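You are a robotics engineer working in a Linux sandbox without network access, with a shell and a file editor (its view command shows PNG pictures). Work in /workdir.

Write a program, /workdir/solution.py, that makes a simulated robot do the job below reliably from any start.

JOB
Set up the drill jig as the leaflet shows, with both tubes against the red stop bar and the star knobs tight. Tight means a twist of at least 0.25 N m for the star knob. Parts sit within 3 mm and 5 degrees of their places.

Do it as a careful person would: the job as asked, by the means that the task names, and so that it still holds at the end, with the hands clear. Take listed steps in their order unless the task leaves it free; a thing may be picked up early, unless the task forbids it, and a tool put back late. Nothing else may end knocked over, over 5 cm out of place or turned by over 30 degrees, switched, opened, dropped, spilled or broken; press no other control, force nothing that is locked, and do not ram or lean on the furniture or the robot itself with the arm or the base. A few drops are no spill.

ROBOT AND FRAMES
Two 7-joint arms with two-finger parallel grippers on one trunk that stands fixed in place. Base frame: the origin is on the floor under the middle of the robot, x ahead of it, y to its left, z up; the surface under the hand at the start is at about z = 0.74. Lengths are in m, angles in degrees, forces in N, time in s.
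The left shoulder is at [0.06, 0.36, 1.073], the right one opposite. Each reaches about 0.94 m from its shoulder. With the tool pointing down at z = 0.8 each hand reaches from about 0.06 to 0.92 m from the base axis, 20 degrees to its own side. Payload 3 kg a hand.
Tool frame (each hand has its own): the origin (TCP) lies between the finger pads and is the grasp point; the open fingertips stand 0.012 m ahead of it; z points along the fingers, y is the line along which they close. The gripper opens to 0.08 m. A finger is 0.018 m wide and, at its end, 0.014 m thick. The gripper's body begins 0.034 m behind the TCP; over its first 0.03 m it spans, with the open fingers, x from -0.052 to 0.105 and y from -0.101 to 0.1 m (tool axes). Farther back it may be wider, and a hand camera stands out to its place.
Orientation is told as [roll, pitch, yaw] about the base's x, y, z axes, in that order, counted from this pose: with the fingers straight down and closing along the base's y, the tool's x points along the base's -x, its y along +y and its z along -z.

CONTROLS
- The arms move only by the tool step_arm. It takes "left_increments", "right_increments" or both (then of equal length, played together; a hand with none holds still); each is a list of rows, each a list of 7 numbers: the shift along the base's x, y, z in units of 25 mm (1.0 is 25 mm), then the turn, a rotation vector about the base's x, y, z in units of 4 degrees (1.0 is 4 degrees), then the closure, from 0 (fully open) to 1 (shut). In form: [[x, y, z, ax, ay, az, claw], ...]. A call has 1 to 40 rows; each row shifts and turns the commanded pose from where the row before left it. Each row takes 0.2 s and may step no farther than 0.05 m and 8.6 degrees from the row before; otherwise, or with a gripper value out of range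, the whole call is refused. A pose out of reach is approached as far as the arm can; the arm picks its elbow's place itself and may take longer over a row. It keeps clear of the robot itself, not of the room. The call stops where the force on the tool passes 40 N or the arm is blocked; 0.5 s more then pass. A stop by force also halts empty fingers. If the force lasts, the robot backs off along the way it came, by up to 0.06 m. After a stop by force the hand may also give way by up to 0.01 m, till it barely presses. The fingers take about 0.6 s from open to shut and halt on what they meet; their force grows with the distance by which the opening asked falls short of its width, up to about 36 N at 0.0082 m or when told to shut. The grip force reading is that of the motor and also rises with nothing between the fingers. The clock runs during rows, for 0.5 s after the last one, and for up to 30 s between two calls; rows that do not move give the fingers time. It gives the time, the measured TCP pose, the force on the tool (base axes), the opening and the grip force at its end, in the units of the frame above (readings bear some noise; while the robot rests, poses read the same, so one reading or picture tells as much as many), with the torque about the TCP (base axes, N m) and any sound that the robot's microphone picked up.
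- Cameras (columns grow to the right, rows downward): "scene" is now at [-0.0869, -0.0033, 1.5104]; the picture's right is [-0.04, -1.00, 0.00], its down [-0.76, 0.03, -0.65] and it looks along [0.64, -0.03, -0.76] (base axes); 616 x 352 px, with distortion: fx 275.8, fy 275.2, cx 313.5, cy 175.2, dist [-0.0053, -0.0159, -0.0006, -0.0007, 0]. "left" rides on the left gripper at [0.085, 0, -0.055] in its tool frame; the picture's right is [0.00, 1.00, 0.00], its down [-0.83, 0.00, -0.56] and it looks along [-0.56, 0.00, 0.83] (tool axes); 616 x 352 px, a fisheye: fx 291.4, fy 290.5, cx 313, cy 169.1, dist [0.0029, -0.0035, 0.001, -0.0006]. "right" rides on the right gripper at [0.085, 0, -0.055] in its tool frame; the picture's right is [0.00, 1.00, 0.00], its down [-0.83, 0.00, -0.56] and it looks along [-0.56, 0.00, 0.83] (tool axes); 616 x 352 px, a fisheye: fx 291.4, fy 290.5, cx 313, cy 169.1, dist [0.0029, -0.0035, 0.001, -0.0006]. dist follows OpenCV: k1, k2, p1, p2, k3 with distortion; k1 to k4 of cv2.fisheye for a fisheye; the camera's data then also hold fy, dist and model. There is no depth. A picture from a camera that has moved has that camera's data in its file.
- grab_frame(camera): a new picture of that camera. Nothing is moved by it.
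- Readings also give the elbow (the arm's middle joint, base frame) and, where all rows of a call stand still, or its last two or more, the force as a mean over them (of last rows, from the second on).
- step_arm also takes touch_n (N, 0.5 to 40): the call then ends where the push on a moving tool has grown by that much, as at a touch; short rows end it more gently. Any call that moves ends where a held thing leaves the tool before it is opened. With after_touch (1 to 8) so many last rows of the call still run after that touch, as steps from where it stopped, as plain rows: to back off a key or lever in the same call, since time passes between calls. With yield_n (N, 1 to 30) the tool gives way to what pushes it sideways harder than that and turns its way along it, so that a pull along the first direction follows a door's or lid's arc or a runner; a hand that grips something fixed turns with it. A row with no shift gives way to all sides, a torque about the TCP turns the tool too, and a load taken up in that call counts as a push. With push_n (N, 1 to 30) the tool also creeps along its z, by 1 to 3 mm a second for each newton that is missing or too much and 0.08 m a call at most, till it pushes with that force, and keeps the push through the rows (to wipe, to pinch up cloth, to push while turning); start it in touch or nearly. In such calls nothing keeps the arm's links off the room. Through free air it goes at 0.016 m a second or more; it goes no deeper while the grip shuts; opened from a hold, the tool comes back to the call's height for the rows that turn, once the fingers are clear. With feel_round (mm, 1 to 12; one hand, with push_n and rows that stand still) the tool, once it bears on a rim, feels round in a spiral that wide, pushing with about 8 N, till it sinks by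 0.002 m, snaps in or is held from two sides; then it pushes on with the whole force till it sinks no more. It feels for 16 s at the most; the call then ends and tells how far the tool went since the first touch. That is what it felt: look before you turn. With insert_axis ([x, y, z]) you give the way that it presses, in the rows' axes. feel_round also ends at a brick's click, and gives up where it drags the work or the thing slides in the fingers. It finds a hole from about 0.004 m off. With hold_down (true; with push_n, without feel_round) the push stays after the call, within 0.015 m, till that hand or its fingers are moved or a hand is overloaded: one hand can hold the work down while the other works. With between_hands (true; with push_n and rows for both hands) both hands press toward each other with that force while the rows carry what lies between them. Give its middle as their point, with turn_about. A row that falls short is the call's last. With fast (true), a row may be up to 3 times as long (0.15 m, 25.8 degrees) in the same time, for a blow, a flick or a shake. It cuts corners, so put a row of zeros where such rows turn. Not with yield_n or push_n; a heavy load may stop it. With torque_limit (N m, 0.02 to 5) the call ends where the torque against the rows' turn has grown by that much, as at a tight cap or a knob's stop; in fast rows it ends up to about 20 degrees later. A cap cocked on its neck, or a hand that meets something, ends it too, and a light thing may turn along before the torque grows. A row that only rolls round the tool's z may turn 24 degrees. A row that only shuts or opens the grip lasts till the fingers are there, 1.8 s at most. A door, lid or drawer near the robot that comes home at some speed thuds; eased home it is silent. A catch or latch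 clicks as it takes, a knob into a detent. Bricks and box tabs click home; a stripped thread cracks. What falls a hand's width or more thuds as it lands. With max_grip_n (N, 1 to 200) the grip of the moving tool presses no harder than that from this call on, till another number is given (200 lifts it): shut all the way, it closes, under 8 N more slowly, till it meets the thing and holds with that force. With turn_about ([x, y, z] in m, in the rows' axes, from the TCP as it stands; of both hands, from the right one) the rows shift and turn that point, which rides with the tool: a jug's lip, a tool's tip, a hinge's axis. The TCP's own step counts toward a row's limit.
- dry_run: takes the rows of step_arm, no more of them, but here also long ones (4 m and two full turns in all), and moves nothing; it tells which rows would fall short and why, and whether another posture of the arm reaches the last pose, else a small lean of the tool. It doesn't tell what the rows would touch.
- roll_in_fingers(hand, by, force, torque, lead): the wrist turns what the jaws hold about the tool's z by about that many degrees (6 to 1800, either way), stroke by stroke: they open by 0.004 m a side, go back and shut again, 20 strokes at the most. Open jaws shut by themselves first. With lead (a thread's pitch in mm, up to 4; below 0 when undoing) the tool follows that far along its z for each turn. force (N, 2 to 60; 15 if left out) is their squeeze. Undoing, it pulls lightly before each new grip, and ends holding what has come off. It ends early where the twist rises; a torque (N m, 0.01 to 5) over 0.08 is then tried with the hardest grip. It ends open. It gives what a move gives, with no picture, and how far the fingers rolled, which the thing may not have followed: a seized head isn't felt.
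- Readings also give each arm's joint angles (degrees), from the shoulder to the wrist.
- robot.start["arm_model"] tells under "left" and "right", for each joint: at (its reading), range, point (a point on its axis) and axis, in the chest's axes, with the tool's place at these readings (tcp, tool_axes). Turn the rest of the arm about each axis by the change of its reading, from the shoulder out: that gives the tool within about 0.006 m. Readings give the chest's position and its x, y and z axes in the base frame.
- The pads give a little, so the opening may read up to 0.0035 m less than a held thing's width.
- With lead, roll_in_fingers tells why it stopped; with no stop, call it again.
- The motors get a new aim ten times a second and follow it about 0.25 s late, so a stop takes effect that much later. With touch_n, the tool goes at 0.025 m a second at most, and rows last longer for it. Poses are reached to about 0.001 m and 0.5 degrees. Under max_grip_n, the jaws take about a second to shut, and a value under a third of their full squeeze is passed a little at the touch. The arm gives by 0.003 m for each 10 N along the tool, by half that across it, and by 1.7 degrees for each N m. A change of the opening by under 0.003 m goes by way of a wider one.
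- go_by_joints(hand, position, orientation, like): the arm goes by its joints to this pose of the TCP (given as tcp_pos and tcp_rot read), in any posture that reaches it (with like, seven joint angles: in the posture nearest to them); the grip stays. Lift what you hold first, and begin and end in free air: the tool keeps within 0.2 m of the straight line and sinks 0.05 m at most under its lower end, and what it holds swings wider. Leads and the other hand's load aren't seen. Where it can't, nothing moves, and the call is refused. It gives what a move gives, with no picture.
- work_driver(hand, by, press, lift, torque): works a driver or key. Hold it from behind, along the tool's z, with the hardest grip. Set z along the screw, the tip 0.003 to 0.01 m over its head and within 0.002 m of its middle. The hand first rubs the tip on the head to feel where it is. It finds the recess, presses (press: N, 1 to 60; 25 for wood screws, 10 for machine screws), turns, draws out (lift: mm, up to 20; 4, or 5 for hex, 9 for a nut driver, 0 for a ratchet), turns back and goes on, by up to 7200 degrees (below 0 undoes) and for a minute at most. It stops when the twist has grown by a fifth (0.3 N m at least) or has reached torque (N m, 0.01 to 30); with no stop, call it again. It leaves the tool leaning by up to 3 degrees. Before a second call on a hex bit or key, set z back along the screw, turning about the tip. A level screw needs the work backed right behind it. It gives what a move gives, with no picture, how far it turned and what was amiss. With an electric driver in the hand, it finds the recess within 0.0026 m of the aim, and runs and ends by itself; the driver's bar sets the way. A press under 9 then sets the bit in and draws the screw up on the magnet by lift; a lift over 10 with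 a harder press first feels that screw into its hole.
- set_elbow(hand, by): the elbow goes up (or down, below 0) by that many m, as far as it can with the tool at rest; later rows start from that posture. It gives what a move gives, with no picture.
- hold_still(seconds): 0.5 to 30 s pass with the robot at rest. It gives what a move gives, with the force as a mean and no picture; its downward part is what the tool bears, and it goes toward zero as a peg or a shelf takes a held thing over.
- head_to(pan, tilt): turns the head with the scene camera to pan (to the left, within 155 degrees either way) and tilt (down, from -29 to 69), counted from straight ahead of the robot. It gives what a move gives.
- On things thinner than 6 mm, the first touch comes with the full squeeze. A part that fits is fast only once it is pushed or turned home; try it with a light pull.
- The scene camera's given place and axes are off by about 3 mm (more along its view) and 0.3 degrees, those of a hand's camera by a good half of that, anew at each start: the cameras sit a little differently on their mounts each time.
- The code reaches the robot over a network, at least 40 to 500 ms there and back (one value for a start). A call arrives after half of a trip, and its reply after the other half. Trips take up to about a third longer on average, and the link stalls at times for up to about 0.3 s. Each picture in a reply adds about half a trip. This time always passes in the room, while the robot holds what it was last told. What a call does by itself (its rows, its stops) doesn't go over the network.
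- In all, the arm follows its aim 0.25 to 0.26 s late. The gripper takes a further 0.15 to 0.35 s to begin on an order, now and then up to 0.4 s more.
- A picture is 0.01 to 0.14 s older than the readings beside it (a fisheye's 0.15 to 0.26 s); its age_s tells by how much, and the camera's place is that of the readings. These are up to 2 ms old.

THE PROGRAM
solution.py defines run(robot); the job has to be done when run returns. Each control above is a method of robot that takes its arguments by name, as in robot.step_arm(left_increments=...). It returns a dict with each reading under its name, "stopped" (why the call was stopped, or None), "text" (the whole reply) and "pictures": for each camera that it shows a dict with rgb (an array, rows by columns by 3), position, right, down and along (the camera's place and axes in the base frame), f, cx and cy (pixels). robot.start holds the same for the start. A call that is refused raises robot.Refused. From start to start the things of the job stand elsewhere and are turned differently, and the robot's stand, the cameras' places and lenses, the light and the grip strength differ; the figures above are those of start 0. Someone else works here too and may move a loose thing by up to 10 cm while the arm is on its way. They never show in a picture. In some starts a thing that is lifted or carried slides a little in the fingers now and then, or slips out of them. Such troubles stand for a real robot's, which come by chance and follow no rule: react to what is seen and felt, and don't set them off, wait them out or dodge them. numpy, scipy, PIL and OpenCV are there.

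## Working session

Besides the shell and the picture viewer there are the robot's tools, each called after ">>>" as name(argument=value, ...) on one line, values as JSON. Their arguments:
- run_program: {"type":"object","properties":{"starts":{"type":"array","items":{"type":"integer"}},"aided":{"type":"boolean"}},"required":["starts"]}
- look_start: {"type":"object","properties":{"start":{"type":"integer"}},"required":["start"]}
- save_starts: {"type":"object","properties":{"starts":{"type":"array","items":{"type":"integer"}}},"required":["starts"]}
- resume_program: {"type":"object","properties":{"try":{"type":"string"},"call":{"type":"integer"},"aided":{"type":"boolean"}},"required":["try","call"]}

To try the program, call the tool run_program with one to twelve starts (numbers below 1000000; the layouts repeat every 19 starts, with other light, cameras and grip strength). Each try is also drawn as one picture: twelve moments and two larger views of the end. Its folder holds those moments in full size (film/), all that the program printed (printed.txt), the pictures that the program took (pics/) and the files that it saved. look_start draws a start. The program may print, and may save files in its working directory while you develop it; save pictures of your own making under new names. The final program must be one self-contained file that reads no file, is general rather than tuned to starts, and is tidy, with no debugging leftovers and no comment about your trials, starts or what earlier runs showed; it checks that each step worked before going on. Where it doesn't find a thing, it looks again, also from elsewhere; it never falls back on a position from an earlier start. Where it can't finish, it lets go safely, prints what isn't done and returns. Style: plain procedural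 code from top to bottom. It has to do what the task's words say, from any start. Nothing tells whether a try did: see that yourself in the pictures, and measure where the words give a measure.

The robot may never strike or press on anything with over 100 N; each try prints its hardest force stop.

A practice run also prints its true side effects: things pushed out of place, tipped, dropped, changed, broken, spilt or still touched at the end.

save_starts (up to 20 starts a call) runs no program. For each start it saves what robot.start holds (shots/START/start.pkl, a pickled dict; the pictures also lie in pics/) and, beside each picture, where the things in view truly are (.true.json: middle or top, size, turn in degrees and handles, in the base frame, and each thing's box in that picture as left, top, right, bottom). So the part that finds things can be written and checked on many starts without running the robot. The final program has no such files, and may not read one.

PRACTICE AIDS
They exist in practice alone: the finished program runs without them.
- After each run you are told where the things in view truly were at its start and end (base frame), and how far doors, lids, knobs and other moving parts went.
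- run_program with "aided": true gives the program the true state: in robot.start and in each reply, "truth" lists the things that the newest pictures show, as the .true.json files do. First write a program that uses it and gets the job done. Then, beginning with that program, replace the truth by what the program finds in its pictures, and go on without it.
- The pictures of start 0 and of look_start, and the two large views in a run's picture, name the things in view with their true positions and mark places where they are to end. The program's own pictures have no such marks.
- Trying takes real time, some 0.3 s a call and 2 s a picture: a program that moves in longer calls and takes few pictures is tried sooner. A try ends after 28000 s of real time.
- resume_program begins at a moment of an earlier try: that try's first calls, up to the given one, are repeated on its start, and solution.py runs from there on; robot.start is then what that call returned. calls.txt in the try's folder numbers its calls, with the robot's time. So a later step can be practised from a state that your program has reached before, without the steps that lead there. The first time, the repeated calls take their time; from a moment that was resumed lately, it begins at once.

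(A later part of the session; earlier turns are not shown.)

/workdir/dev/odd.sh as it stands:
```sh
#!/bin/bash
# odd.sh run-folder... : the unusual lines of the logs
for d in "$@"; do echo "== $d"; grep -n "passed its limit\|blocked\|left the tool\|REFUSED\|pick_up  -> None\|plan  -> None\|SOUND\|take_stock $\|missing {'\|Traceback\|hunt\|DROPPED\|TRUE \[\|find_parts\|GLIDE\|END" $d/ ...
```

>>> run_program(starts=[58,62,64,66,67,68,70,71,72,73,74,75], aided=true)

```text
start 58: the program ran to its end; ended at 1570 s after 610 calls; force stops 0; side effects: none; picture: runs/024_start58/film.png
truly, at the start (base frame, m): tube saddle middle [0.487, 0.212, 0.755], turned -178.0 degrees; tube saddle middle [0.529, 0.329, 0.755], turned 45.0 degrees; tube saddle middle [0.549, 0.154, 0.755], turned 167.0 degrees; tube saddle middle [0.563, 0.45, 0.755], turned -31.0 degrees; stop bar middle [0.63, 0.346, 0.762], turned -148.0 degrees; undrilled tube middle [0.69, -0.2, 0.77], turned -90.0 degrees; undrilled tube middle [0.75, -0.2, 0.77], turned -90.0 degrees; clamp strap middle [0.77, 0.298, 0.748], turned 12.0 degrees; drill bush middle [0.483, -0.015, 0.751], turned 10.0 degrees; drill bush middle [0.836, -0.099, 0.751], turned -85.0 degrees; clamp strap middle [0.537, 0.608, 0.748], turned -53.0 degrees; drill bush middle [0.805, 0.055, 0.751], turned -63.0 degrees; drill bush middle [0.763, 0.019, 0.751], turned 67.0 degrees; star knob middle [0.546, -0.01, 0.758], turned 99.0 degrees; star knob middle [0.475, -0.168, 0.758], turned 168.0 degrees
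truly, at the end (base frame, m): tube saddle middle [0.704, 0.18, 0.771], turned 90.0 degrees; tube saddle middle [0.636, 0.18, 0.771], turned -90.0 degrees; tube saddle middle [0.636, 0.02, 0.771], turned 90.0 degrees; tube saddle middle [0.704, 0.02, 0.771], turned 90.0 degrees; stop bar middle [0.67, 0.21, 0.779], turned 90.0 degrees; undrilled tube middle [0.704, 0.102, 0.79], turned -90.0 degrees; undrilled tube middle [0.636, 0.101, 0.79], turned -90.0 degrees; clamp strap middle [0.67, 0.142, 0.806], turned -91.0 degrees; drill bush middle [0.704, 0.141, 0.815], turned 67.0 degrees; drill bush middle [0.637, 0.143, 0.815], turned -56.0 degrees; clamp strap middle [0.67, 0.058, 0.806], turned -89.0 degrees; drill bush middle [0.704, 0.059, 0.815], turned 107.0 degrees; drill bush middle [0.636, 0.057, 0.815], turned 67.0 degrees; star knob middle [0.67, 0.142, 0.833], turned -105.0 degrees; star knob middle [0.67, 0.058, 0.833], turned -27.0 degrees

start 62: the program ran to its end; ended at 1488 s after 681 calls; force stops 0; side effects: none; picture: runs/024_start62/film.png
truly, at the start (base frame, m): tube saddle middle [0.539, 0.316, 0.755], turned -82.0 degrees; tube saddle middle [0.637, 0.396, 0.755], turned -68.0 degrees; tube saddle middle [0.54, 0.43, 0.755], turned -167.0 degrees; tube saddle middle [0.419, 0.213, 0.755], turned 51.0 degrees; stop bar middle [0.739, 0.281, 0.762], turned 152.0 degrees; undrilled tube middle [0.64, -0.2, 0.77], turned -90.0 degrees; undrilled tube middle [0.826, -0.328, 0.753], turned 30.0 degrees; clamp strap middle [0.606, 0.575, 0.748], turned -102.0 degrees; drill bush middle [0.433, -0.115, 0.751], turned -127.0 degrees; drill bush middle [0.431, -0.072, 0.751], turned 180.0 degrees; clamp strap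 middle [0.423, 0.451, 0.748], turned 158.0 degrees; drill bush middle [0.459, 0.118, 0.751], turned 144.0 degrees; drill bush middle [0.779, -0.124, 0.751], turned -66.0 degrees; star knob middle [0.508, -0.114, 0.763], turned 133.0 degrees; star knob middle [0.486, -0.294, 0.758], turned 61.0 degrees; supply carton middle [0.975, -0.36, 0.79], turned -94.0 degrees
truly, at the end (base frame, m): tube saddle middle [0.586, 0.18, 0.771], turned -90.0 degrees; tube saddle middle [0.586, 0.02, 0.771], turned 90.0 degrees; tube saddle middle [0.654, 0.02, 0.771], turned -90.0 degrees; tube saddle middle [0.654, 0.18, 0.771], turned 90.0 degrees; stop bar middle [0.62, 0.21, 0.779], turned -90.0 degrees; undrilled tube middle [0.586, 0.102, 0.791], turned -90.0 degrees; undrilled tube middle [0.654, 0.102, 0.79], turned 90.0 degrees; clamp strap middle [0.621, 0.057, 0.807], turned -93.0 degrees; drill bush middle [0.587, 0.14, 0.816], turned 83.0 degrees; drill bush middle [0.655, 0.143, 0.815], turned -68.0 degrees; clamp strap middle [0.621, 0.142, 0.807], turned -88.0 degrees; drill bush middle [0.655, 0.055, 0.815], turned -9.0 degrees; drill bush middle [0.779, -0.124, 0.751], turned -66.0 degrees; star knob middle [0.508, -0.114, 0.763], turned 133.0 degrees; star knob middle [0.486, -0.294, 0.758], turned 61.0 degrees
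Not done: the brass bush at (34, -42) mm on the plate.
Not done: the brass bush at (-34, -42) mm on the plate.
Not done: the star knob at (0, 42) mm on the plate.
Not done: the star knob at (0, -42) mm on the plate.

start 64: the program ran to its end; ended at 1505 s after 565 calls; force stops 0; side effects: none; picture: runs/024_start64/film.png
truly, at the start (base frame, m): tube saddle middle [0.429, 0.266, 0.755], turned -30.0 degrees; tube saddle middle [0.695, 0.113, 0.755], turned -156.0 degrees; tube saddle middle [0.576, 0.339, 0.755], turned 24.0 degrees; tube saddle middle [0.462, 0.431, 0.755], turned -47.0 degrees; stop bar middle [0.657, 0.295, 0.762], turned 170.0 degrees; undrilled tube middle [0.59, -0.25, 0.77], turned -90.0 degrees; undrilled tube middle [0.744, -0.278, 0.755], turned -13.0 degrees; clamp strap middle [0.479, 0.537, 0.748], turned -48.0 degrees; drill bush middle [0.367, -0.156, 0.751], turned 78.0 degrees; drill bush middle [0.434, 0.015, 0.751], turned 21.0 degrees; clamp strap middle [0.399, 0.1, 0.748], turned -125.0 degrees; drill bush middle [0.435, -0.053, 0.751], turned -30.0 degrees; drill bush middle [0.51, -0.395, 0.751], turned 110.0 degrees; star knob middle [0.449, -0.2, 0.763], turned -90.0 degrees; star knob middle [0.463, -0.316, 0.763], turned -58.0 degrees
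truly, at the end (base frame, m): tube saddle middle [0.536, -0.03, 0.771], turned 90.0 degrees; tube saddle middle [0.604, 0.13, 0.771], turned -90.0 degrees; tube saddle middle [0.604, -0.03, 0.771], turned 90.0 degrees; tube saddle middle [0.536, 0.13, 0.771], turned 90.0 degrees; stop bar middle [0.57, 0.16, 0.779], turned -90.0 degrees; undrilled tube middle [0.536, 0.052, 0.79], turned -90.0 degrees; undrilled tube middle [0.604, 0.052, 0.79], turned 90.0 degrees; clamp strap middle [0.571, 0.008, 0.806], turned -90.0 degrees; drill bush middle [0.605, 0.092, 0.815], turned -159.0 degrees; drill bush middle [0.536, 0.091, 0.815], turned 21.0 degrees; clamp strap middle [0.57, 0.092, 0.806], turned -90.0 degrees; drill bush middle [0.537, 0.008, 0.815], turned -30.0 degrees; drill bush middle [0.605, 0.008, 0.815], turned 138.0 degrees; star knob middle [0.57, 0.092, 0.833], turned 75.0 degrees; star knob middle [0.57, 0.008, 0.833], turned 105.0 degrees

start 66: the program ran to its end; ended at 1722 s after 634 calls; force stops 0; side effects: none; picture: runs/024_start66/film.png
truly, at the start (base frame, m): tube saddle middle [0.534, 0.278, 0.755], turned 20.0 degrees; tube saddle middle [0.493, 0.358, 0.755], turned 45.0 degrees; tube saddle middle [0.456, 0.234, 0.755], turned -7.0 degrees; tube saddle middle [0.612, 0.401, 0.755], turned 40.0 degrees; stop bar middle [0.743, 0.431, 0.762], turned -58.0 degrees; undrilled tube middle [0.69, -0.2, 0.77], turned -90.0 degrees; undrilled tube middle [0.837, -0.239, 0.752], turned -94.0 degrees; clamp strap middle [0.515, 0.559, 0.748], turned -102.0 degrees; drill bush middle [0.471, -0.046, 0.751], turned 164.0 degrees; drill bush middle [0.738, -0.089, 0.751], turned 170.0 degrees; clamp strap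 middle [0.615, 0.303, 0.748], turned 147.0 degrees; drill bush middle [0.611, -0.321, 0.751], turned 26.0 degrees; drill bush middle [0.458, -0.174, 0.751], turned 52.0 degrees; star knob middle [0.536, -0.131, 0.763], turned 15.0 degrees; star knob middle [0.546, -0.209, 0.763], turned -152.0 degrees
truly, at the end (base frame, m): tube saddle middle [0.636, 0.18, 0.771], turned -90.0 degrees; tube saddle middle [0.636, 0.02, 0.771], turned -90.0 degrees; tube saddle middle [0.704, 0.18, 0.771], turned 90.0 degrees; tube saddle middle [0.704, 0.02, 0.771], turned 90.0 degrees; stop bar middle [0.67, 0.21, 0.779], turned -90.0 degrees; undrilled tube middle [0.636, 0.102, 0.79], turned -90.0 degrees; undrilled tube middle [0.704, 0.102, 0.79], turned -90.0 degrees; clamp strap middle [0.67, 0.142, 0.806], turned -90.0 degrees; drill bush middle [0.704, 0.142, 0.815], turned 158.0 degrees; drill bush middle [0.636, 0.142, 0.815], turned 5.0 degrees; clamp strap middle [0.671, 0.058, 0.806], turned 92.0 degrees; drill bush middle [0.705, 0.059, 0.815], turned 59.0 degrees; drill bush middle [0.637, 0.056, 0.815], turned 66.0 degrees; star knob middle [0.67, 0.142, 0.833], turned 180.0 degrees; star knob middle [0.67, 0.058, 0.833], turned -47.0 degrees

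start 67: the program ran to its end; ended at 1397 s after 543 calls; force stops 0; side effects: none; picture: runs/024_start67/film.png
truly, at the start (base frame, m): tube saddle middle [0.708, 0.383, 0.755], turned 160.0 degrees; tube saddle middle [0.43, 0.024, 0.755], turned 99.0 degrees; tube saddle middle [0.485, 0.321, 0.755], turned -179.0 degrees; tube saddle middle [0.431, 0.121, 0.755], turned -81.0 degrees; stop bar middle [0.636, 0.202, 0.762], turned -91.0 degrees; undrilled tube middle [0.59, -0.3, 0.77], turned -90.0 degrees; undrilled tube middle [0.65, -0.3, 0.77], turned -90.0 degrees; clamp strap middle [0.697, 0.113, 0.748], turned 42.0 degrees; drill bush middle [0.463, -0.209, 0.756], turned 93.0 degrees; drill bush middle [0.362, -0.321, 0.751], turned -5.0 degrees; clamp strap middle [0.492, 0.203, 0.748], turned -119.0 degrees; drill bush middle [0.392, -0.125, 0.751], turned -41.0 degrees; drill bush middle [0.446, -0.104, 0.751], turned 5.0 degrees; star knob middle [0.387, -0.197, 0.758], turned -169.0 degrees; star knob middle [0.392, -0.392, 0.758], turned -116.0 degrees
truly, at the end (base frame, m): tube saddle middle [0.604, -0.08, 0.771], turned 90.0 degrees; tube saddle middle [0.536, -0.08, 0.771], turned 90.0 degrees; tube saddle middle [0.536, 0.08, 0.771], turned 90.0 degrees; tube saddle middle [0.604, 0.08, 0.771], turned -90.0 degrees; stop bar middle [0.57, 0.11, 0.779], turned 90.0 degrees; undrilled tube middle [0.536, 0.002, 0.79], turned -90.0 degrees; undrilled tube middle [0.604, 0.002, 0.79], turned -90.0 degrees; clamp strap middle [0.571, -0.042, 0.806], turned 91.0 degrees; drill bush middle [0.604, 0.042, 0.815], turned 92.0 degrees; drill bush middle [0.537, 0.043, 0.815], turned -168.0 degrees; clamp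 strap middle [0.57, 0.042, 0.806], turned -90.0 degrees; drill bush middle [0.537, -0.042, 0.815], turned 23.0 degrees; drill bush middle [0.605, -0.042, 0.815], turned -11.0 degrees; star knob middle [0.57, 0.042, 0.833], turned 62.0 degrees; star knob middle [0.57, -0.042, 0.833], turned 86.0 degrees

start 68: the program ran to its end; ended at 1568 s after 683 calls; force stops 0; side effects: none; picture: runs/024_start68/film.png
truly, at the start (base frame, m): tube saddle middle [0.558, 0.358, 0.755], turned 94.0 degrees; tube saddle middle [0.44, 0.117, 0.755], turned 57.0 degrees; tube saddle middle [0.777, 0.51, 0.755], turned 55.0 degrees; tube saddle middle [0.604, 0.239, 0.755], turned 106.0 degrees; stop bar middle [0.755, 0.154, 0.762], turned 16.0 degrees; undrilled tube middle [0.515, -0.197, 0.757], turned 92.0 degrees; undrilled tube middle [0.7, -0.25, 0.77], turned -90.0 degrees; clamp strap middle [0.452, 0.279, 0.748], turned 9.0 degrees; drill bush middle [0.49, 0.179, 0.751], turned 176.0 degrees; drill bush middle [0.606, -0.392, 0.751], turned 0.0 degrees; clamp strap middle [0.568, 0.54, 0.748], turned -136.0 degrees; drill bush middle [0.468, -0.052, 0.751], turned -144.0 degrees; drill bush middle [0.425, -0.041, 0.751], turned 9.0 degrees; star knob middle [0.398, -0.16, 0.758], turned 66.0 degrees; star knob middle [0.462, -0.256, 0.758], turned -140.0 degrees
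truly, at the end (base frame, m): tube saddle middle [0.586, -0.03, 0.771], turned -90.0 degrees; tube saddle middle [0.654, -0.03, 0.771], turned -90.0 degrees; tube saddle middle [0.586, 0.13, 0.771], turned -90.0 degrees; tube saddle middle [0.654, 0.13, 0.771], turned -90.0 degrees; stop bar middle [0.62, 0.159, 0.779], turned 90.0 degrees; undrilled tube middle [0.586, 0.051, 0.79], turned -90.0 degrees; undrilled tube middle [0.654, 0.051, 0.79], turned -90.0 degrees; clamp strap middle [0.62, 0.009, 0.806], turned 90.0 degrees; drill bush middle [0.654, 0.093, 0.815], turned 24.0 degrees; drill bush middle [0.587, 0.093, 0.815], turned 99.0 degrees; clamp strap middle [0.62, 0.093, 0.806], turned -89.0 degrees; drill bush middle [0.587, 0.009, 0.815], turned -128.0 degrees; drill bush middle [0.654, 0.009, 0.815], turned 24.0 degrees; star knob middle [0.62, 0.092, 0.833], turned -130.0 degrees; star knob middle [0.62, 0.008, 0.833], turned -114.0 degrees

start 70: the program ran to its end; ended at 2016 s after 879 calls; force stops 0; side effects: none; picture: runs/024_start70/film.png
truly, at the start (base frame, m): tube saddle middle [0.728, 0.129, 0.755], turned 30.0 degrees; tube saddle middle [0.603, 0.297, 0.755], turned -174.0 degrees; tube saddle middle [0.838, 0.398, 0.755], turned -160.0 degrees; tube saddle middle [0.596, 0.447, 0.755], turned -26.0 degrees; stop bar middle [0.764, 0.282, 0.762], turned 20.0 degrees; undrilled tube middle [0.64, -0.2, 0.77], turned -90.0 degrees; undrilled tube middle [0.7, -0.2, 0.77], turned -90.0 degrees; clamp strap middle [0.517, 0.302, 0.748], turned 123.0 degrees; drill bush middle [0.403, -0.054, 0.751], turned -28.0 degrees; drill bush middle [0.452, 0.199, 0.751], turned -101.0 degrees; clamp strap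 middle [0.637, 0.609, 0.748], turned -145.0 degrees; drill bush middle [0.5, -0.219, 0.756], turned 37.0 degrees; drill bush middle [0.463, 0.023, 0.751], turned -141.0 degrees; star knob middle [0.427, -0.17, 0.758], turned 28.0 degrees; star knob middle [0.507, -0.335, 0.758], turned -12.0 degrees
truly, at the end (base frame, m): tube saddle middle [0.586, 0.18, 0.771], turned 90.0 degrees; tube saddle middle [0.654, 0.18, 0.771], turned -90.0 degrees; tube saddle middle [0.586, 0.02, 0.771], turned 90.0 degrees; tube saddle middle [0.654, 0.02, 0.771], turned -90.0 degrees; stop bar middle [0.62, 0.21, 0.779], turned 90.0 degrees; undrilled tube middle [0.654, 0.101, 0.79], turned -90.0 degrees; undrilled tube middle [0.586, 0.102, 0.79], turned -90.0 degrees; clamp strap middle [0.62, 0.058, 0.806], turned 91.0 degrees; drill bush middle [0.654, 0.143, 0.815], turned -21.0 degrees; drill bush middle [0.586, 0.142, 0.815], turned -41.0 degrees; clamp strap middle [0.62, 0.142, 0.806], turned -89.0 degrees; drill bush middle [0.587, 0.057, 0.815], turned -171.0 degrees; drill bush middle [0.654, 0.058, 0.815], turned -22.0 degrees; star knob middle [0.62, 0.142, 0.833], turned 178.0 degrees; star knob middle [0.62, 0.058, 0.833], turned -119.0 degrees

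start 71: the program ran to its end; ended at 1663 s after 849 calls; force stops 1, the hardest at 40 N; side effects: none; picture: runs/024_start71/film.png
truly, at the start (base frame, m): tube saddle middle [0.635, 0.324, 0.755], turned -37.0 degrees; tube saddle middle [0.56, 0.385, 0.755], turned -10.0 degrees; tube saddle middle [0.592, 0.58, 0.755], turned 57.0 degrees; tube saddle middle [0.653, 0.411, 0.755], turned -14.0 degrees; stop bar middle [0.774, 0.107, 0.762], turned 20.0 degrees; undrilled tube middle [0.64, -0.2, 0.77], turned -90.0 degrees; undrilled tube middle [0.783, -0.231, 0.755], turned 126.0 degrees; clamp strap middle [0.47, 0.197, 0.748], turned -114.0 degrees; drill bush middle [0.418, 0.058, 0.751], turned 5.0 degrees; drill bush middle [0.684, -0.055, 0.751], turned 73.0 degrees; clamp strap middle [0.558, 0.47, 0.748], turned 74.0 degrees; drill bush middle [0.47, 0.117, 0.751], turned 179.0 degrees; drill bush middle [0.512, -0.03, 0.749], turned 89.0 degrees; star knob middle [0.448, -0.076, 0.758], turned -106.0 degrees; star knob middle [0.466, -0.214, 0.758], turned -175.0 degrees
truly, at the end (base frame, m): tube saddle middle [0.586, 0.18, 0.771], turned 90.0 degrees; tube saddle middle [0.654, 0.02, 0.771], turned -90.0 degrees; tube saddle middle [0.586, 0.02, 0.771], turned -90.0 degrees; tube saddle middle [0.654, 0.18, 0.771], turned 90.0 degrees; stop bar middle [0.62, 0.21, 0.779], turned -90.0 degrees; undrilled tube middle [0.586, 0.102, 0.791], turned -90.0 degrees; undrilled tube middle [0.654, 0.102, 0.79], turned 90.0 degrees; clamp strap middle [0.62, 0.058, 0.807], turned 90.0 degrees; drill bush middle [0.654, 0.141, 0.815], turned -56.0 degrees; drill bush middle [0.586, 0.143, 0.816], turned 24.0 degrees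; clamp strap middle [0.62, 0.142, 0.807], turned -91.0 degrees; drill bush middle [0.655, 0.058, 0.815], turned 19.0 degrees; drill bush middle [0.587, 0.058, 0.816], turned -68.0 degrees; star knob middle [0.613, 0.139, 0.837], turned -22.0 degrees; star knob middle [0.466, -0.214, 0.758], turned -175.0 degrees
Not done: the star knob at (0, 42) mm on the plate.
Not done: the star knob at (0, -42) mm on the plate.

start 72: the program ran to its end; ended at 1133 s after 618 calls; force stops 0; side effects: none; picture: runs/024_start72/film.png
truly, at the start (base frame, m): tube saddle middle [0.75, 0.374, 0.755], turned 26.0 degrees; tube saddle middle [0.428, 0.373, 0.755], turned -52.0 degrees; tube saddle middle [0.755, 0.19, 0.755], turned -16.0 degrees; tube saddle middle [0.526, 0.216, 0.755], turned 159.0 degrees; stop bar middle [0.657, 0.278, 0.762], turned 79.0 degrees; undrilled tube middle [0.64, -0.25, 0.77], turned -90.0 degrees; undrilled tube middle [0.766, -0.314, 0.752], turned 44.0 degrees; clamp strap middle [0.556, 0.352, 0.748], turned -117.0 degrees; drill bush middle [0.439, 0.136, 0.751], turned -178.0 degrees; drill bush middle [0.783, -0.157, 0.751], turned 18.0 degrees; clamp strap middle [0.531, 0.532, 0.748], turned -126.0 degrees; drill bush middle [0.777, -0.051, 0.751], turned -79.0 degrees; drill bush middle [0.512, -0.088, 0.749], turned 93.0 degrees; star knob middle [0.499, -0.2, 0.763], turned -90.0 degrees; star knob middle [0.494, -0.381, 0.758], turned -140.0 degrees
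truly, at the end (base frame, m): tube saddle middle [0.654, 0.13, 0.771], turned 90.0 degrees; tube saddle middle [0.654, -0.03, 0.771], turned 90.0 degrees; tube saddle middle [0.586, 0.13, 0.771], turned -90.0 degrees; tube saddle middle [0.586, -0.03, 0.771], turned 90.0 degrees; stop bar middle [0.62, 0.16, 0.779], turned 90.0 degrees; undrilled tube middle [0.586, 0.052, 0.791], turned -90.0 degrees; undrilled tube middle [0.654, 0.052, 0.79], turned 90.0 degrees; clamp strap middle [0.62, 0.093, 0.807], turned -87.0 degrees; drill bush middle [0.655, 0.095, 0.815], turned 23.0 degrees; drill bush middle [0.783, -0.157, 0.751], turned 18.0 degrees; clamp strap middle [0.62, 0.009, 0.807], turned 90.0 degrees; drill bush middle [0.777, -0.051, 0.751], turned -79.0 degrees; drill bush middle [0.512, -0.088, 0.749], turned 93.0 degrees; star knob middle [0.499, -0.2, 0.763], turned -90.0 degrees; star knob middle [0.494, -0.381, 0.758], turned -140.0 degrees
Not done: the black bush at (34, 42) mm on the plate.
Not done: the black bush at (-34, 42) mm on the plate.
Not done: the brass bush at (34, -42) mm on the plate.
Not done: the brass bush at (-34, -42) mm on the plate.
Not done: the star knob at (0, 42) mm on the plate.
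Not done: the star knob at (0, -42) mm on the plate.

start 73: the program ran to its end; ended at 1748 s after 741 calls; force stops 0; side effects: jig knob on the floor; picture: runs/024_start73/film.png
truly, at the start (base frame, m): tube saddle middle [0.765, -0.07, 0.755], turned 86.0 degrees; tube saddle middle [0.486, -0.011, 0.755], turned -67.0 degrees; tube saddle middle [0.534, 0.321, 0.755], turned 43.0 degrees; tube saddle middle [0.579, 0.462, 0.755], turned 159.0 degrees; stop bar middle [0.686, 0.229, 0.762], turned 71.0 degrees; undrilled tube middle [0.64, -0.3, 0.77], turned -90.0 degrees; undrilled tube middle [0.764, -0.335, 0.752], turned 91.0 degrees; clamp strap middle [0.466, 0.106, 0.748], turned 99.0 degrees; drill bush middle [0.48, -0.426, 0.751], turned -12.0 degrees; drill bush middle [0.723, -0.149, 0.751], turned 19.0 degrees; clamp strap middle [0.822, 0.298, 0.748], turned -152.0 degrees; drill bush middle [0.4, -0.241, 0.751], turned 18.0 degrees; drill bush middle [0.693, -0.338, 0.755], turned -161.0 degrees; star knob middle [0.499, -0.25, 0.763], turned -90.0 degrees; star knob middle [0.548, -0.404, 0.758], turned 49.0 degrees; leaflet middle [0.917, 0.022, 0.873], turned -91.0 degrees
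truly, at the end (base frame, m): tube saddle middle [0.586, 0.08, 0.771], turned -90.0 degrees; tube saddle middle [0.586, -0.08, 0.771], turned -90.0 degrees; tube saddle middle [0.654, 0.08, 0.771], turned 90.0 degrees; tube saddle middle [0.654, -0.08, 0.771], turned 90.0 degrees; stop bar middle [0.62, 0.11, 0.779], turned 90.0 degrees; undrilled tube middle [0.586, 0.002, 0.79], turned -90.0 degrees; undrilled tube middle [0.654, 0.002, 0.79], turned -90.0 degrees; clamp strap middle [0.619, 0.042, 0.807], turned 90.0 degrees; drill bush middle [0.586, 0.042, 0.815], turned 138.0 degrees; drill bush middle [0.654, 0.042, 0.815], turned 21.0 degrees; clamp strap middle [0.62, -0.042, 0.807], turned -89.0 degrees; drill bush middle [0.654, -0.041, 0.815], turned 160.0 degrees; drill bush middle [0.586, -0.042, 0.815], turned -113.0 degrees; star knob middle [0.62, 0.042, 0.833], turned 120.0 degrees
Not done: the star knob at (0, -42) mm on the plate.

start 74: the program ran to its end; ended at 1620 s after 655 calls; force stops 0; side effects: none; picture: runs/024_start74/film.png
truly, at the start (base frame, m): tube saddle middle [0.478, -0.001, 0.755], turned -177.0 degrees; tube saddle middle [0.556, 0.346, 0.755], turned -83.0 degrees; tube saddle middle [0.598, 0.237, 0.755], turned -116.0 degrees; tube saddle middle [0.723, 0.444, 0.755], turned 147.0 degrees; stop bar middle [0.848, 0.068, 0.762], turned -176.0 degrees; undrilled tube middle [0.69, -0.25, 0.77], turned -90.0 degrees; undrilled tube middle [0.751, -0.351, 0.765], turned -88.0 degrees; clamp strap middle [0.834, 0.337, 0.748], turned 180.0 degrees; drill bush middle [0.537, 0.016, 0.751], turned -29.0 degrees; drill bush middle [0.498, -0.173, 0.751], turned -64.0 degrees; clamp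 strap middle [0.719, 0.276, 0.748], turned -36.0 degrees; drill bush middle [0.477, -0.262, 0.751], turned 33.0 degrees; drill bush middle [0.645, -0.255, 0.751], turned -50.0 degrees; star knob middle [0.49, -0.112, 0.758], turned 173.0 degrees; star knob middle [0.545, -0.239, 0.763], turned 91.0 degrees
truly, at the end (base frame, m): tube saddle middle [0.704, 0.13, 0.771], turned 90.0 degrees; tube saddle middle [0.636, -0.03, 0.771], turned -90.0 degrees; tube saddle middle [0.636, 0.13, 0.771], turned 90.0 degrees; tube saddle middle [0.704, -0.03, 0.771], turned 90.0 degrees; stop bar middle [0.67, 0.16, 0.779], turned 90.0 degrees; undrilled tube middle [0.636, 0.052, 0.79], turned -90.0 degrees; undrilled tube middle [0.704, 0.051, 0.79], turned -90.0 degrees; clamp strap middle [0.671, 0.008, 0.806], turned 91.0 degrees; drill bush middle [0.637, 0.091, 0.815], turned -135.0 degrees; drill bush middle [0.705, 0.093, 0.815], turned 41.0 degrees; clamp strap middle [0.671, 0.092, 0.806], turned 91.0 degrees; drill bush middle [0.705, 0.008, 0.815], turned 66.0 degrees; drill bush middle [0.636, 0.007, 0.815], turned -95.0 degrees; star knob middle [0.67, 0.092, 0.833], turned 116.0 degrees; star knob middle [0.67, 0.008, 0.833], turned 39.0 degrees

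start 75: the program ran to its end; ended at 1659 s after 692 calls; force stops 0; side effects: none; picture: runs/024_start75/film.png
truly, at the start (base frame, m): tube saddle middle [0.464, 0.105, 0.755], turned -150.0 degrees; tube saddle middle [0.509, 0.459, 0.755], turned -12.0 degrees; tube saddle middle [0.437, 0.281, 0.755], turned -76.0 degrees; tube saddle middle [0.471, 0.194, 0.755], turned 113.0 degrees; stop bar middle [0.756, 0.18, 0.762], turned 155.0 degrees; undrilled tube middle [0.64, -0.25, 0.77], turned -90.0 degrees; undrilled tube middle [0.7, -0.25, 0.77], turned -90.0 degrees; clamp strap middle [0.639, 0.496, 0.748], turned 106.0 degrees; drill bush middle [0.526, -0.144, 0.751], turned -12.0 degrees; drill bush middle [0.575, -0.132, 0.751], turned -35.0 degrees; clamp strap middle [0.6, 0.35, 0.748], turned -75.0 degrees; drill bush middle [0.757, -0.197, 0.751], turned -171.0 degrees; drill bush middle [0.41, -0.201, 0.751], turned -121.0 degrees; star knob middle [0.499, -0.2, 0.763], turned -90.0 degrees; star knob middle [0.535, -0.384, 0.758], turned -31.0 degrees
truly, at the end (base frame, m): tube saddle middle [0.654, 0.131, 0.771], turned 90.0 degrees; tube saddle middle [0.586, 0.13, 0.771], turned -90.0 degrees; tube saddle middle [0.586, -0.03, 0.771], turned 90.0 degrees; tube saddle middle [0.654, -0.03, 0.771], turned -90.0 degrees; stop bar middle [0.62, 0.16, 0.779], turned 90.0 degrees; undrilled tube middle [0.586, 0.052, 0.79], turned -90.0 degrees; undrilled tube middle [0.654, 0.052, 0.79], turned -90.0 degrees; clamp strap middle [0.62, 0.093, 0.806], turned -90.0 degrees; drill bush middle [0.654, 0.093, 0.815], turned 47.0 degrees; drill bush middle [0.586, 0.093, 0.815], turned -173.0 degrees; clamp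 strap middle [0.62, 0.008, 0.806], turned 90.0 degrees; drill bush middle [0.655, 0.009, 0.815], turned 39.0 degrees; drill bush middle [0.587, 0.008, 0.815], turned 113.0 degrees; star knob middle [0.62, 0.092, 0.833], turned -160.0 degrees; star knob middle [0.62, 0.008, 0.833], turned -138.0 degrees
```

```bash
cd /workdir; W=200 N=30 dev/odd.sh runs/024_start{62,72}; echo; tail -45 runs/024_start72/log.txt | cut -c1-210
```

```text
== runs/024_start62
8:[49 107s] take_stock 
229:  [483 995s] hunt brass bush TRUE [34, -44, 59] tilt 0 | 
230:  [483 995s] take_stock 
231:   [526 1078s] hunt brass bush TRUE [34, -44, 59] tilt 0 | 0.19/617.1/103L  0.17/599.2/115L
232:   [539 1129s] hunt close brass bush TRUE [34, -44, 59] tilt 0 | 
233:   [551 1158s] hunt close brass bush TRUE [34, -44, 59] tilt 0 | 
234:   [594 1237s] hunt brass bush TRUE [34, -44, 59] tilt 0 | 0.22/595.1/106L
235:   [607 1296s] hunt close brass bush TRUE [34, -44, 59] tilt 0 | 
236:   [654 1385s] hunt brass bush TRUE [34, -44, 59] tilt 0 | 0.16/599.5/101L  0.10/558.1/44L
237:   [667 1445s] hunt close brass bush TRUE [34, -44, 59] tilt 0 | 
238:   [679 1476s] hunt close brass bush TRUE [34, -44, 59] tilt 0 | 
243:  [679 1476s] missing {'brass bush': 1}
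246:[681 1488s] END
== runs/024_start72
8:[49 93s] take_stock 
187:  [410 698s] hunt black bush TRUE [35, 44, 59] tilt 0 | 0.16/197.7/158L  0.13/174.1/89
188:  [423 732s] hunt close black bush TRUE [35, 44, 59] tilt 0 | 
189:  [435 755s] hunt close black bush TRUE [35, 44, 59] tilt 0 | 
190:  [435 755s] take_stock 
191:   [478 813s] hunt black bush TRUE [35, 44, 59] tilt 0 | 
192:   [520 893s] hunt black bush TRUE [35, 44, 59] tilt 0 | 0.12/186.2/0  0.11/107.8/179
193:   [531 940s] hunt close black bush TRUE [35, 44, 59] tilt 0 | 
194:   [544 965s] hunt close black bush TRUE [35, 44, 59] tilt 0 | 
195:   [591 1030s] hunt black bush TRUE [35, 44, 59] tilt 0 | 0.22/503.9/104L  0.13/455.2/61L
196:   [604 1090s] hunt close black bush TRUE [35, 44, 59] tilt 0 | 
197:   [616 1124s] hunt close black bush TRUE [35, 44, 59] tilt 0 | 
204:  [616 1124s] missing {'black bush': 1}
207:[618 1133s] END

   [362 618s] TRUE in hand strap [0.  0.4 0.5] tilt 0 yaw 90.0 op25.6
   [365 624s] step_arm {'touch_n': 6} LP[-0.4, -42.8, 57.7][0, 0, -180] F[1.0, 0.8, -1.9] op25.6 g36 STOP stopped in row 9 (left hand): touch 
  [365 624s] put_in_place  -> True 
  [369 628s] refit strap 1 moved [0.2 0.1 0. ] [ 0.   0.  -0.1] score 0.92 P[620.3, 9.6, 798.8][0, 0, 90]
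 [369 628s] move_part  -> True 
[369 628s] do_step  -> True 
[369 628s] do_step ((black bush, 34, 42, 47.2, 0))
 [373 636s] refit strap 1 moved [ 0.2 -0.1 -0. ] [ 0.   0.  -0.4] score 1.03 P[620.6, 93.4, 798.8][0, 0, 89]
 [373 636s] plan  -> (0.000729, black bush:looseP[438.8, 136.4, 740.1][0, 0, -1], {left c0.0 w18/38 P[438.8, 136.4, 765.9][0, 0, -166]}, {left c0.0 w18/25 P[654.4, 93.4, 829.1][0, 0, 45]}, True) 
 [373 636s] move_part 
   [377 644s] refit black bush 1 moved [-0.   0.1  0. ] [ 0.  0. -0.] score 0.78 P[438.8, 136.5, 740.1][0, 0, -1]
   [383 658s] step_arm {'touch_n': 5} LP[-181.8, 82.3, 10.4][0, 0, -165] F[-0.4, -0.3, 0.0] op38.8 g0  
  [385 660s] pick_up  -> P[0.3, 0.0, 26.3][-180, 0, -90] 
   [386 660s] TRUE in hand black bush [ 0.2 -0.2 -0.4] tilt 0 yaw -179.0 op17.7
    [387 660s] dry_run: {'stopped': None, 'text': 'left hand would fall short: row 20, 21, 22, 23, 24, 25 (row 20: joint 2, 7 at its end (1 is a
    [388 660s] dry_run: {'stopped': None, 'text': 'left hand would fall short: row 20, 21, 22, 23, 24, 25 (row 20: joint 7 at its end (1 is at t
   [391 673s] carry  -> True 
   [392 673s] TRUE in hand black bush [0.1 0.4 0.7] tilt 0 yaw 32.0 op17.2
   [394 676s] step_arm {'touch_n': 6} LP[34.5, 43.2, 74.1][0, 0, 45] F[-0.2, -1.0, 0.1] op16.7 g36 STOP stopped in row 5 (left hand): touch 
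  [394 676s] put_in_place  -> True 
  [398 680s] refit black bush 1 moved [1.  2.4 0. ] [ 0. -0.  0.] score 0.82 P[655.3, 95.8, 803.3][0, 0, -45]
 [398 680s] move_part  -> False 
 [398 680s] find_again (black bush:looseP[654.4, 93.4, 803.3][0, 0, -45], P[654.4, 93.4, 803.3][0, 0, 0])
  [410 698s] refit black bush 3 moved [0.9 2.4 0.5] [-0. -0. -0.] score 0.84 P[655.3, 95.8, 803.9][0, 0, 0]
  [410 698s] hunt black bush TRUE [35, 44, 59] tilt 0 | 0.16/197.7/158L  0.13/174.1/89
  [423 732s] hunt close black bush TRUE [35, 44, 59] tilt 0 | 
  [435 755s] hunt close black bush TRUE [35, 44, 59] tilt 0 | 
  [435 755s] take_stock 
   [478 813s] hunt black bush TRUE [35, 44, 59] tilt 0 | 
   [520 893s] hunt black bush TRUE [35, 44, 59] tilt 0 | 0.12/186.2/0  0.11/107.8/179
   [531 940s] hunt close black bush TRUE [35, 44, 59] tilt 0 | 
   [544 965s] hunt close black bush TRUE [35, 44, 59] tilt 0 | 
   [591 1030s] hunt black bush TRUE [35, 44, 59] tilt 0 | 0.22/503.9/104L  0.13/455.2/61L
   [604 1090s] hunt close black bush TRUE [35, 44, 59] tilt 0 | 
   [616 1124s] hunt close black bush TRUE [35, 44, 59] tilt 0 | 
  [616 1124s] take_stock  -> None cpu100
  [616 1124s]     star knob:looseP[494.6, -379.7, 740.1][0, 0, 39]
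  [616 1124s]     star knob:looseP[499.4, -198.4, 745.1][0, 0, 30]
  [616 1124s]     brass bush:looseP[776.3, -50.3, 740.1][0, 0, 0]
  [616 1124s]     brass bush:looseP[522.6, -86.8, 749.3][178, 90, 0]
  [616 1124s]     black bush:looseP[782.7, -155.9, 740.1][0, 0, -1]
  [616 1124s] missing {'black bush': 1}
 [616 1124s] find_again  -> False cpu118
[616 1124s] do_step  -> False cpu119
[618 1133s] END
```

```bash
cd /workdir && sed -n 212,229p runs/024_start62/log.txt | cut -c1-200; echo ======71; grep -n "do_step ((star" runs/024_start71/log.txt; sed -n '/do_step ((star/,$p' runs/024_start71/log.txt | cut -c1-230 | head -90
```

```text
 [441 914s] plan  -> (0.00112, brass bush:looseP[459.8, 116.5, 740.1][0, 0, 1], {left c0.0 w18/38 P[459.8, 116.5, 765.9][0, 0, -164]}, {left c0.0 w18/25 P[654.5, 56.6, 829.1][0, 0, 45]}, True) 
 [441 914s] move_part 
   [445 924s] refit brass bush 1 moved [-0.3  0.1  0. ] [-0.  0.  0.] score 0.82 P[459.6, 116.6, 740.1][0, 0, 1]
   [454 943s] step_arm {'touch_n': 5} LP[-161.5, 19.0, 10.3][0, 0, -164] F[-0.6, -0.8, -0.4] op38.5 g0  
  [456 946s] pick_up  -> P[0.5, 0.0, 25.5][-180, 0, -90] 
   [457 946s] TRUE in hand brass bush [ 0.3  0.6 -0.4] tilt 0 yaw 143.0 op17.9
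    [458 946s] dry_run: {'stopped': None, 'text': 'left hand would fall short: row 21, 22, 23, 24, 25 (row 21: joint 7 at its end (1 is at the s
    [459 946s] dry_run: {'stopped': None, 'text': 'left hand would fall short: row 20, 21, 22, 23, 24, 25 (row 20: joint 7 at its end (1 is at t
   [462 961s] carry  -> True 
   [463 961s] TRUE in hand brass bush [-0.3 -0.4 -0.3] tilt 1 yaw -9.0 op17.9
   [465 965s] step_arm {'touch_n': 6} LP[34.6, -41.3, 82.7][0, 0, 45] F[-0.1, 0.2, -0.1] op17.9 g36 STOP stopped in row 4 (left hand): touch 
   [466 967s] step_arm {'push_n': 15} LP[34.1, -42.5, 72.9][0, 0, 45] F[-4.8, 3.1, 15.9] op17.9 g36  
  [466 967s] put_in_place  -> True 
  [471 974s] refit brass bush 1 moved [ 0.6 -2.5  0. ] [ 0. -0.  0.] score 0.73 P[655.1, 54.2, 803.3][0, 0, -45]
 [471 974s] move_part  -> False 
 [471 974s] find_again (brass bush:looseP[654.5, 56.6, 803.3][0, 0, -45], P[654.5, 56.6, 803.3][0, 0, 0])
  [483 995s] refit brass bush 3 moved [ 1.  -2.6  0.8] [-0. -0.  0.] score 0.75 P[655.5, 54.1, 804.1][0, 0, 0]
  [483 995s] hunt brass bush TRUE [34, -44, 59] tilt 0 | 
======71
257:[563 986s] do_step ((star knob, 0, 42, 58.7, 0))
[563 986s] do_step ((star knob, 0, 42, 58.7, 0))
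 [567 994s] refit strap 1 moved [0.  0.3 0. ] [-0.   0.  -1.3] score 0.81 P[618.9, 141.9, 798.6][0, 0, 89]
 [567 994s] plan  -> (0.0035, star knob:looseP[447.1, -77.7, 740.0][0, 0, 14], {left c0.0 w35/55 P[447.1, -77.7, 775.5][0, 0, 44]}, {left c0.0 w35/42 P[618.8, 141.8, 850.1][0, 0, -105]}, True) 
 [567 994s] move_part 
   [571 1004s] refit star knob 1 moved [-1.5  0.6  0. ] [ 0.  -0.   0.4] score 0.85 P[445.5, -77.1, 740.0][0, 0, 14]
   [576 1017s] step_arm {'touch_n': 5} LP[-172.4, -178.1, 20.0][1, 0, 44] F[0.3, -0.5, 0.0] op54.8 g0  
  [582 1024s] pick_up  -> P[-0.3, 0.0, 35.0][-180, 0, -90] 
   [583 1024s] TRUE in hand star knob [-1.6 -0.1  0.8] tilt 0 yaw -106.0 op36.1
   [585 1032s] carry  -> True 
   [586 1032s] TRUE in hand star knob [-1.5  0.2  1.1] tilt 1 yaw 105.0 op36.1
   [591 1037s] step_arm {'touch_n': 4} LP[1.5, 43.8, 103.2][0, 0, -105] F[2.1, 1.8, -4.2] op36.1 g30 STOP stopped in row 3 (left hand): touch 
   [592 1062s] roll_in_fingers  LP[-2.5, 39.1, 116.5][0, 0, -65] F[0.4, 0.9, 1.2] op0.0 g3 STOP the grip shut on nothing {'fingers rolled': 140.0, 'strokes': 2}
  [592 1062s] put_in_place  -> False 
 [594 1064s] move_part  -> False 
 [594 1064s] find_again (star knob:looseP[616.5, 138.5, 837.4][0, 0, -155], P[618.9, 141.7, 814.6][0, 0, 0])
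  [607 1084s] refit star knob 3 moved [-5.1 -4.  -0.1] [ 0.  -0.  11.1] score 0.26 P[613.7, 137.7, 814.6][0, 0, 11]
  [607 1084s] hunt star knob TRUE [-6, 39, 81] tilt 28 | 
  [607 1084s] take_stock 
   [650 1165s] hunt star knob TRUE [-6, 39, 81] tilt 28 | 0.36/554.3/37L  0.26/632.3/68  0.21/603.4/67L
   [663 1220s] hunt close star knob TRUE [-6, 39, 81] tilt 28 | 0.33/554.3/81L
   [675 1246s] hunt close star knob TRUE [-6, 39, 81] tilt 28 | 
   [687 1279s] hunt close star knob TRUE [-6, 39, 81] tilt 28 | 
   [730 1345s] hunt star knob TRUE [-6, 39, 81] tilt 28 | 0.23/548.6/37L  0.20/598.5/46L  0.17/602.7/67L
   [743 1400s] hunt close star knob TRUE [-6, 39, 81] tilt 28 | 
   [751 1419s] hunt close star knob TRUE [-6, 39, 81] tilt 28 | 0.12/586.8/21L
   [763 1450s] hunt close star knob TRUE [-6, 39, 81] tilt 28 | 
   [810 1522s] hunt star knob TRUE [-6, 39, 81] tilt 28 | 0.39/544.0/43L  0.36/499.3/47L  0.36/526.4/47L
   [823 1583s] hunt close star knob TRUE [-6, 39, 81] tilt 28 | 
   [835 1616s] hunt close star knob TRUE [-6, 39, 81] tilt 28 | 0.15/503.4/96L
   [847 1650s] hunt close star knob TRUE [-6, 39, 81] tilt 28 | 
  [847 1650s] take_stock  -> None cpu181
  [847 1650s]     star knob:looseP[465.3, -214.2, 740.0][0, 0, 5]
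  [847 1650s] missing {'star knob': 1}
 [847 1650s] find_again  -> False cpu207
[847 1650s] do_step  -> False cpu208
[849 1663s] END
```

```bash
cd /workdir && sed -n '/do_step ((star knob, 0, -42/,$p' runs/024_start73/log.txt | cut -c1-230 | head -24; for s in 58 64 66 67 68 70 74 75; do W=190 N=14 dev/odd.sh runs/024_start$s | grep -v "END\|^8:"; done
```

```text
[528 1232s] do_step ((star knob, 0, -42, 58.7, 0))
 [528 1232s] plan  -> (0.000334, star knob:looseP[547.5, -402.8, 740.0][0, 0, 48], {right c0.0 w35/55 P[547.5, -402.8, 775.5][0, 0, -87]}, {right c0.0 w35/42 P[619.8, -40.6, 850.2][0, 0, -60]}, True) 
 [528 1232s] move_part 
   [533 1240s] refit star knob 1 moved [1.1 0.2 0. ] [-0.   0.   1.1] score 0.88 P[548.6, -402.5, 740.0][0, 0, 49]
   [542 1258s] step_arm {'touch_n': 5} RP[-70.8, -404.5, 18.9][0, 0, -86] F[0.1, 0.3, 0.4] op54.7 g0  
  [543 1260s] pick_up  -> P[0.5, 0.0, 34.8][-180, 0, -90] 
   [544 1260s] TRUE in hand star knob [-1.5  0.6 -0.2] tilt 0 yaw 49.0 op35.2
    [546 1264s] step_arm {} RP[-190.6, -278.3, 65.1][0, 0, -77] F[0.6, 0.3, 0.0] op0.0 g21 STOP stopped in row 12 (right hand): the held thing left the tool {'heard': 'thud, thud'}
   [546 1264s] carry  -> False 
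  [546 1264s] put_in_place  -> False 
 [548 1267s] move_part  -> False 
 [548 1267s] find_again (star knob:looseP[428.5, -276.1, 786.2][0, 0, -167], P[619.8, -40.6, 814.7][0, 0, 0])
  [561 1291s] hunt star knob TRUE [-831, -423, -742] tilt 67 | 
  [561 1291s] take_stock 
   [604 1370s] hunt star knob TRUE [-831, -423, -742] tilt 67 | 0.33/1590.1/48L  0.19/1604.6/48L  0.19/1617.8/39L
   [615 1430s] hunt close star knob TRUE [-831, -423, -742] tilt 67 | 
   [627 1469s] hunt close star knob TRUE [-831, -423, -742] tilt 67 | 0.11/1603.7/47L
   [639 1502s] hunt close star knob TRUE [-831, -423, -742] tilt 67 | 0.24/1594.9/50L
   [682 1570s] hunt star knob TRUE [-831, -423, -742] tilt 67 | 
   [728 1674s] hunt star knob TRUE [-831, -423, -742] tilt 67 | 0.40/1605.6/46L
   [739 1734s] hunt close star knob TRUE [-831, -423, -742] tilt 67 | 
  [739 1734s] take_stock  -> None cpu147
  [739 1734s] missing {'star knob': 1}
 [739 1734s] find_again  -> False cpu162
== runs/024_start58
82:  [190 366s] pick_up  -> None 
85:  [203 390s] hunt saddle TRUE [-161, -6, -1] tilt 0 | 0.89/2.0/0  0.40/154.3/66L  0.27/103.0/76L
86:  [215 426s] hunt close saddle TRUE [-161, -6, -1] tilt 0 | 0.89/1.4/0
== runs/024_start64
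== runs/024_start66
81:    [180 385s] step_arm {} LP[-194.6, 178.0, 46.7][0, 0, -62] F[-0.9, -0.5, 0.3] op0.0 g26 STOP stopped in row 7 (left hand): the held thing left the tool 
86:  [195 412s] hunt saddle TRUE [-177, 259, -1] tilt 0 | 0.77/2.0/0
87:  [207 452s] hunt close saddle TRUE [-177, 259, -1] tilt 0 | 0.84/1.9/0
144:    [312 682s] step_arm {} RP[-15.2, -182.8, 65.9][0, 0, 90] F[-0.2, 1.2, 0.9] op0.1 g27 STOP stopped in row 18 (right hand): the held thing left the tool 
149:  [327 708s] hunt tube TRUE [-26, -246, -3] tilt 62 | 0.59/4.1/3  0.22/227.1/0  0.15/250.4/7
150:  [339 735s] hunt close tube TRUE [-26, -246, -3] tilt 62 | 0.58/1.8/19
== runs/024_start67
== runs/024_start68
133:    [271 488s] step_arm {} RP[87.5, -50.5, 49.1][0, 0, 90] F[-1.0, 0.7, 0.4] op0.0 g26 STOP stopped in row 23 (right hand): the held thing left the tool 
139:  [286 509s] hunt tube TRUE [124, -107, -3] tilt 10 | 0.93/1.6/0
140:  [298 535s] hunt close tube TRUE [124, -107, -3] tilt 10 | 0.91/1.6/5
163:  [333 606s] pick_up  -> None 
166:  [345 624s] hunt tube TRUE [-103, -248, 1] tilt 124 | 0.61/2.0/0
167:  [357 649s] hunt close tube TRUE [-103, -248, 1] tilt 124 | 0.55/2.1/11
== runs/024_start70
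98:    [223 396s] step_arm {} LP[69.3, 223.2, 72.3][0, 0, -33] F[-0.8, -0.4, 0.3] op0.1 g18 STOP stopped in row 17 (left hand): the held thing left the tool 
103:  [238 420s] hunt stop bar TRUE [95, 231, 6] tilt 0 | 1.16/1.7/0  0.17/229.9/45L
104:  [250 471s] hunt close stop bar TRUE [95, 231, 6] tilt 0 | 1.15/1.8/0
244:    [528 966s] step_arm {} RP[-171.5, -70.1, 55.4][0, 0, 164] F[-0.3, 0.1, 0.0] op0.0 g16 STOP stopped in row 8 (right hand): the held thing left the tool 
249:  [543 991s] hunt brass bush TRUE [-156, -45, -7] tilt 90 | 0.39/1.0/89  0.11/211.2/138L
250:  [555 1018s] hunt close brass bush TRUE [-156, -45, -7] tilt 90 | 0.69/1.0/89
260:    [579 1063s] step_arm {} RP[-89.2, -315.5, 54.8][0, 0, 161] F[0.0, 1.0, -0.2] op0.1 g18 STOP stopped in row 9 (right hand): the held thing left the tool 
265:  [594 1086s] hunt brass bush TRUE [-99, -269, -2] tilt 90 | 0.53/0.8/89  0.21/300.6/90
266:  [606 1116s] hunt close brass bush TRUE [-99, -269, -2] tilt 90 | 0.73/1.1/89
284: [638 1176s] plan  -> None cpu10
291:  [661 1226s] hunt brass bush TRUE [-122, -270, -2] tilt 90 | 0.47/1.4/85L
292:  [673 1252s] hunt close brass bush TRUE [-122, -270, -2] tilt 90 | 0.76/1.3/89
321:    [747 1389s] step_arm {} RP[-102.5, -77.7, 75.5][0, 1, 34] F[0.9, -1.3, 1.2] op0.1 g19 STOP stopped in row 24 (right hand): the held thing left the tool 
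== runs/024_start74
== runs/024_start75
202:    [407 740s] step_arm {} RP[-192.1, -97.2, 54.6][0, 0, 64] F[1.0, 0.5, 0.1] op0.0 g34 STOP stopped in row 13 (right hand): the held thing left the tool 
207:  [422 760s] hunt black bush TRUE [-147, -108, -7] tilt 90 | 0.71/1.7/89  0.26/141.0/0  0.24/151.7/179
208:  [434 787s] hunt close black bush TRUE [-147, -108, -7] tilt 90 | 0.87/1.7/89
218:    [455 832s] step_arm {} RP[-167.6, -20.4, 57.8][0, 31, -178] F[-0.7, 1.6, -0.6] op0.0 g30 STOP stopped in row 16 (right hand): the held thing left the tool 
223:  [470 856s] hunt black bush TRUE [-149, -38, -5] tilt 180 | 1.00/1.4/179  0.25/228.6/118L  0.23/208.0/179
224:  [482 882s] hunt close black bush TRUE [-149, -38, -5] tilt 180 | 0.97/1.6/179
```

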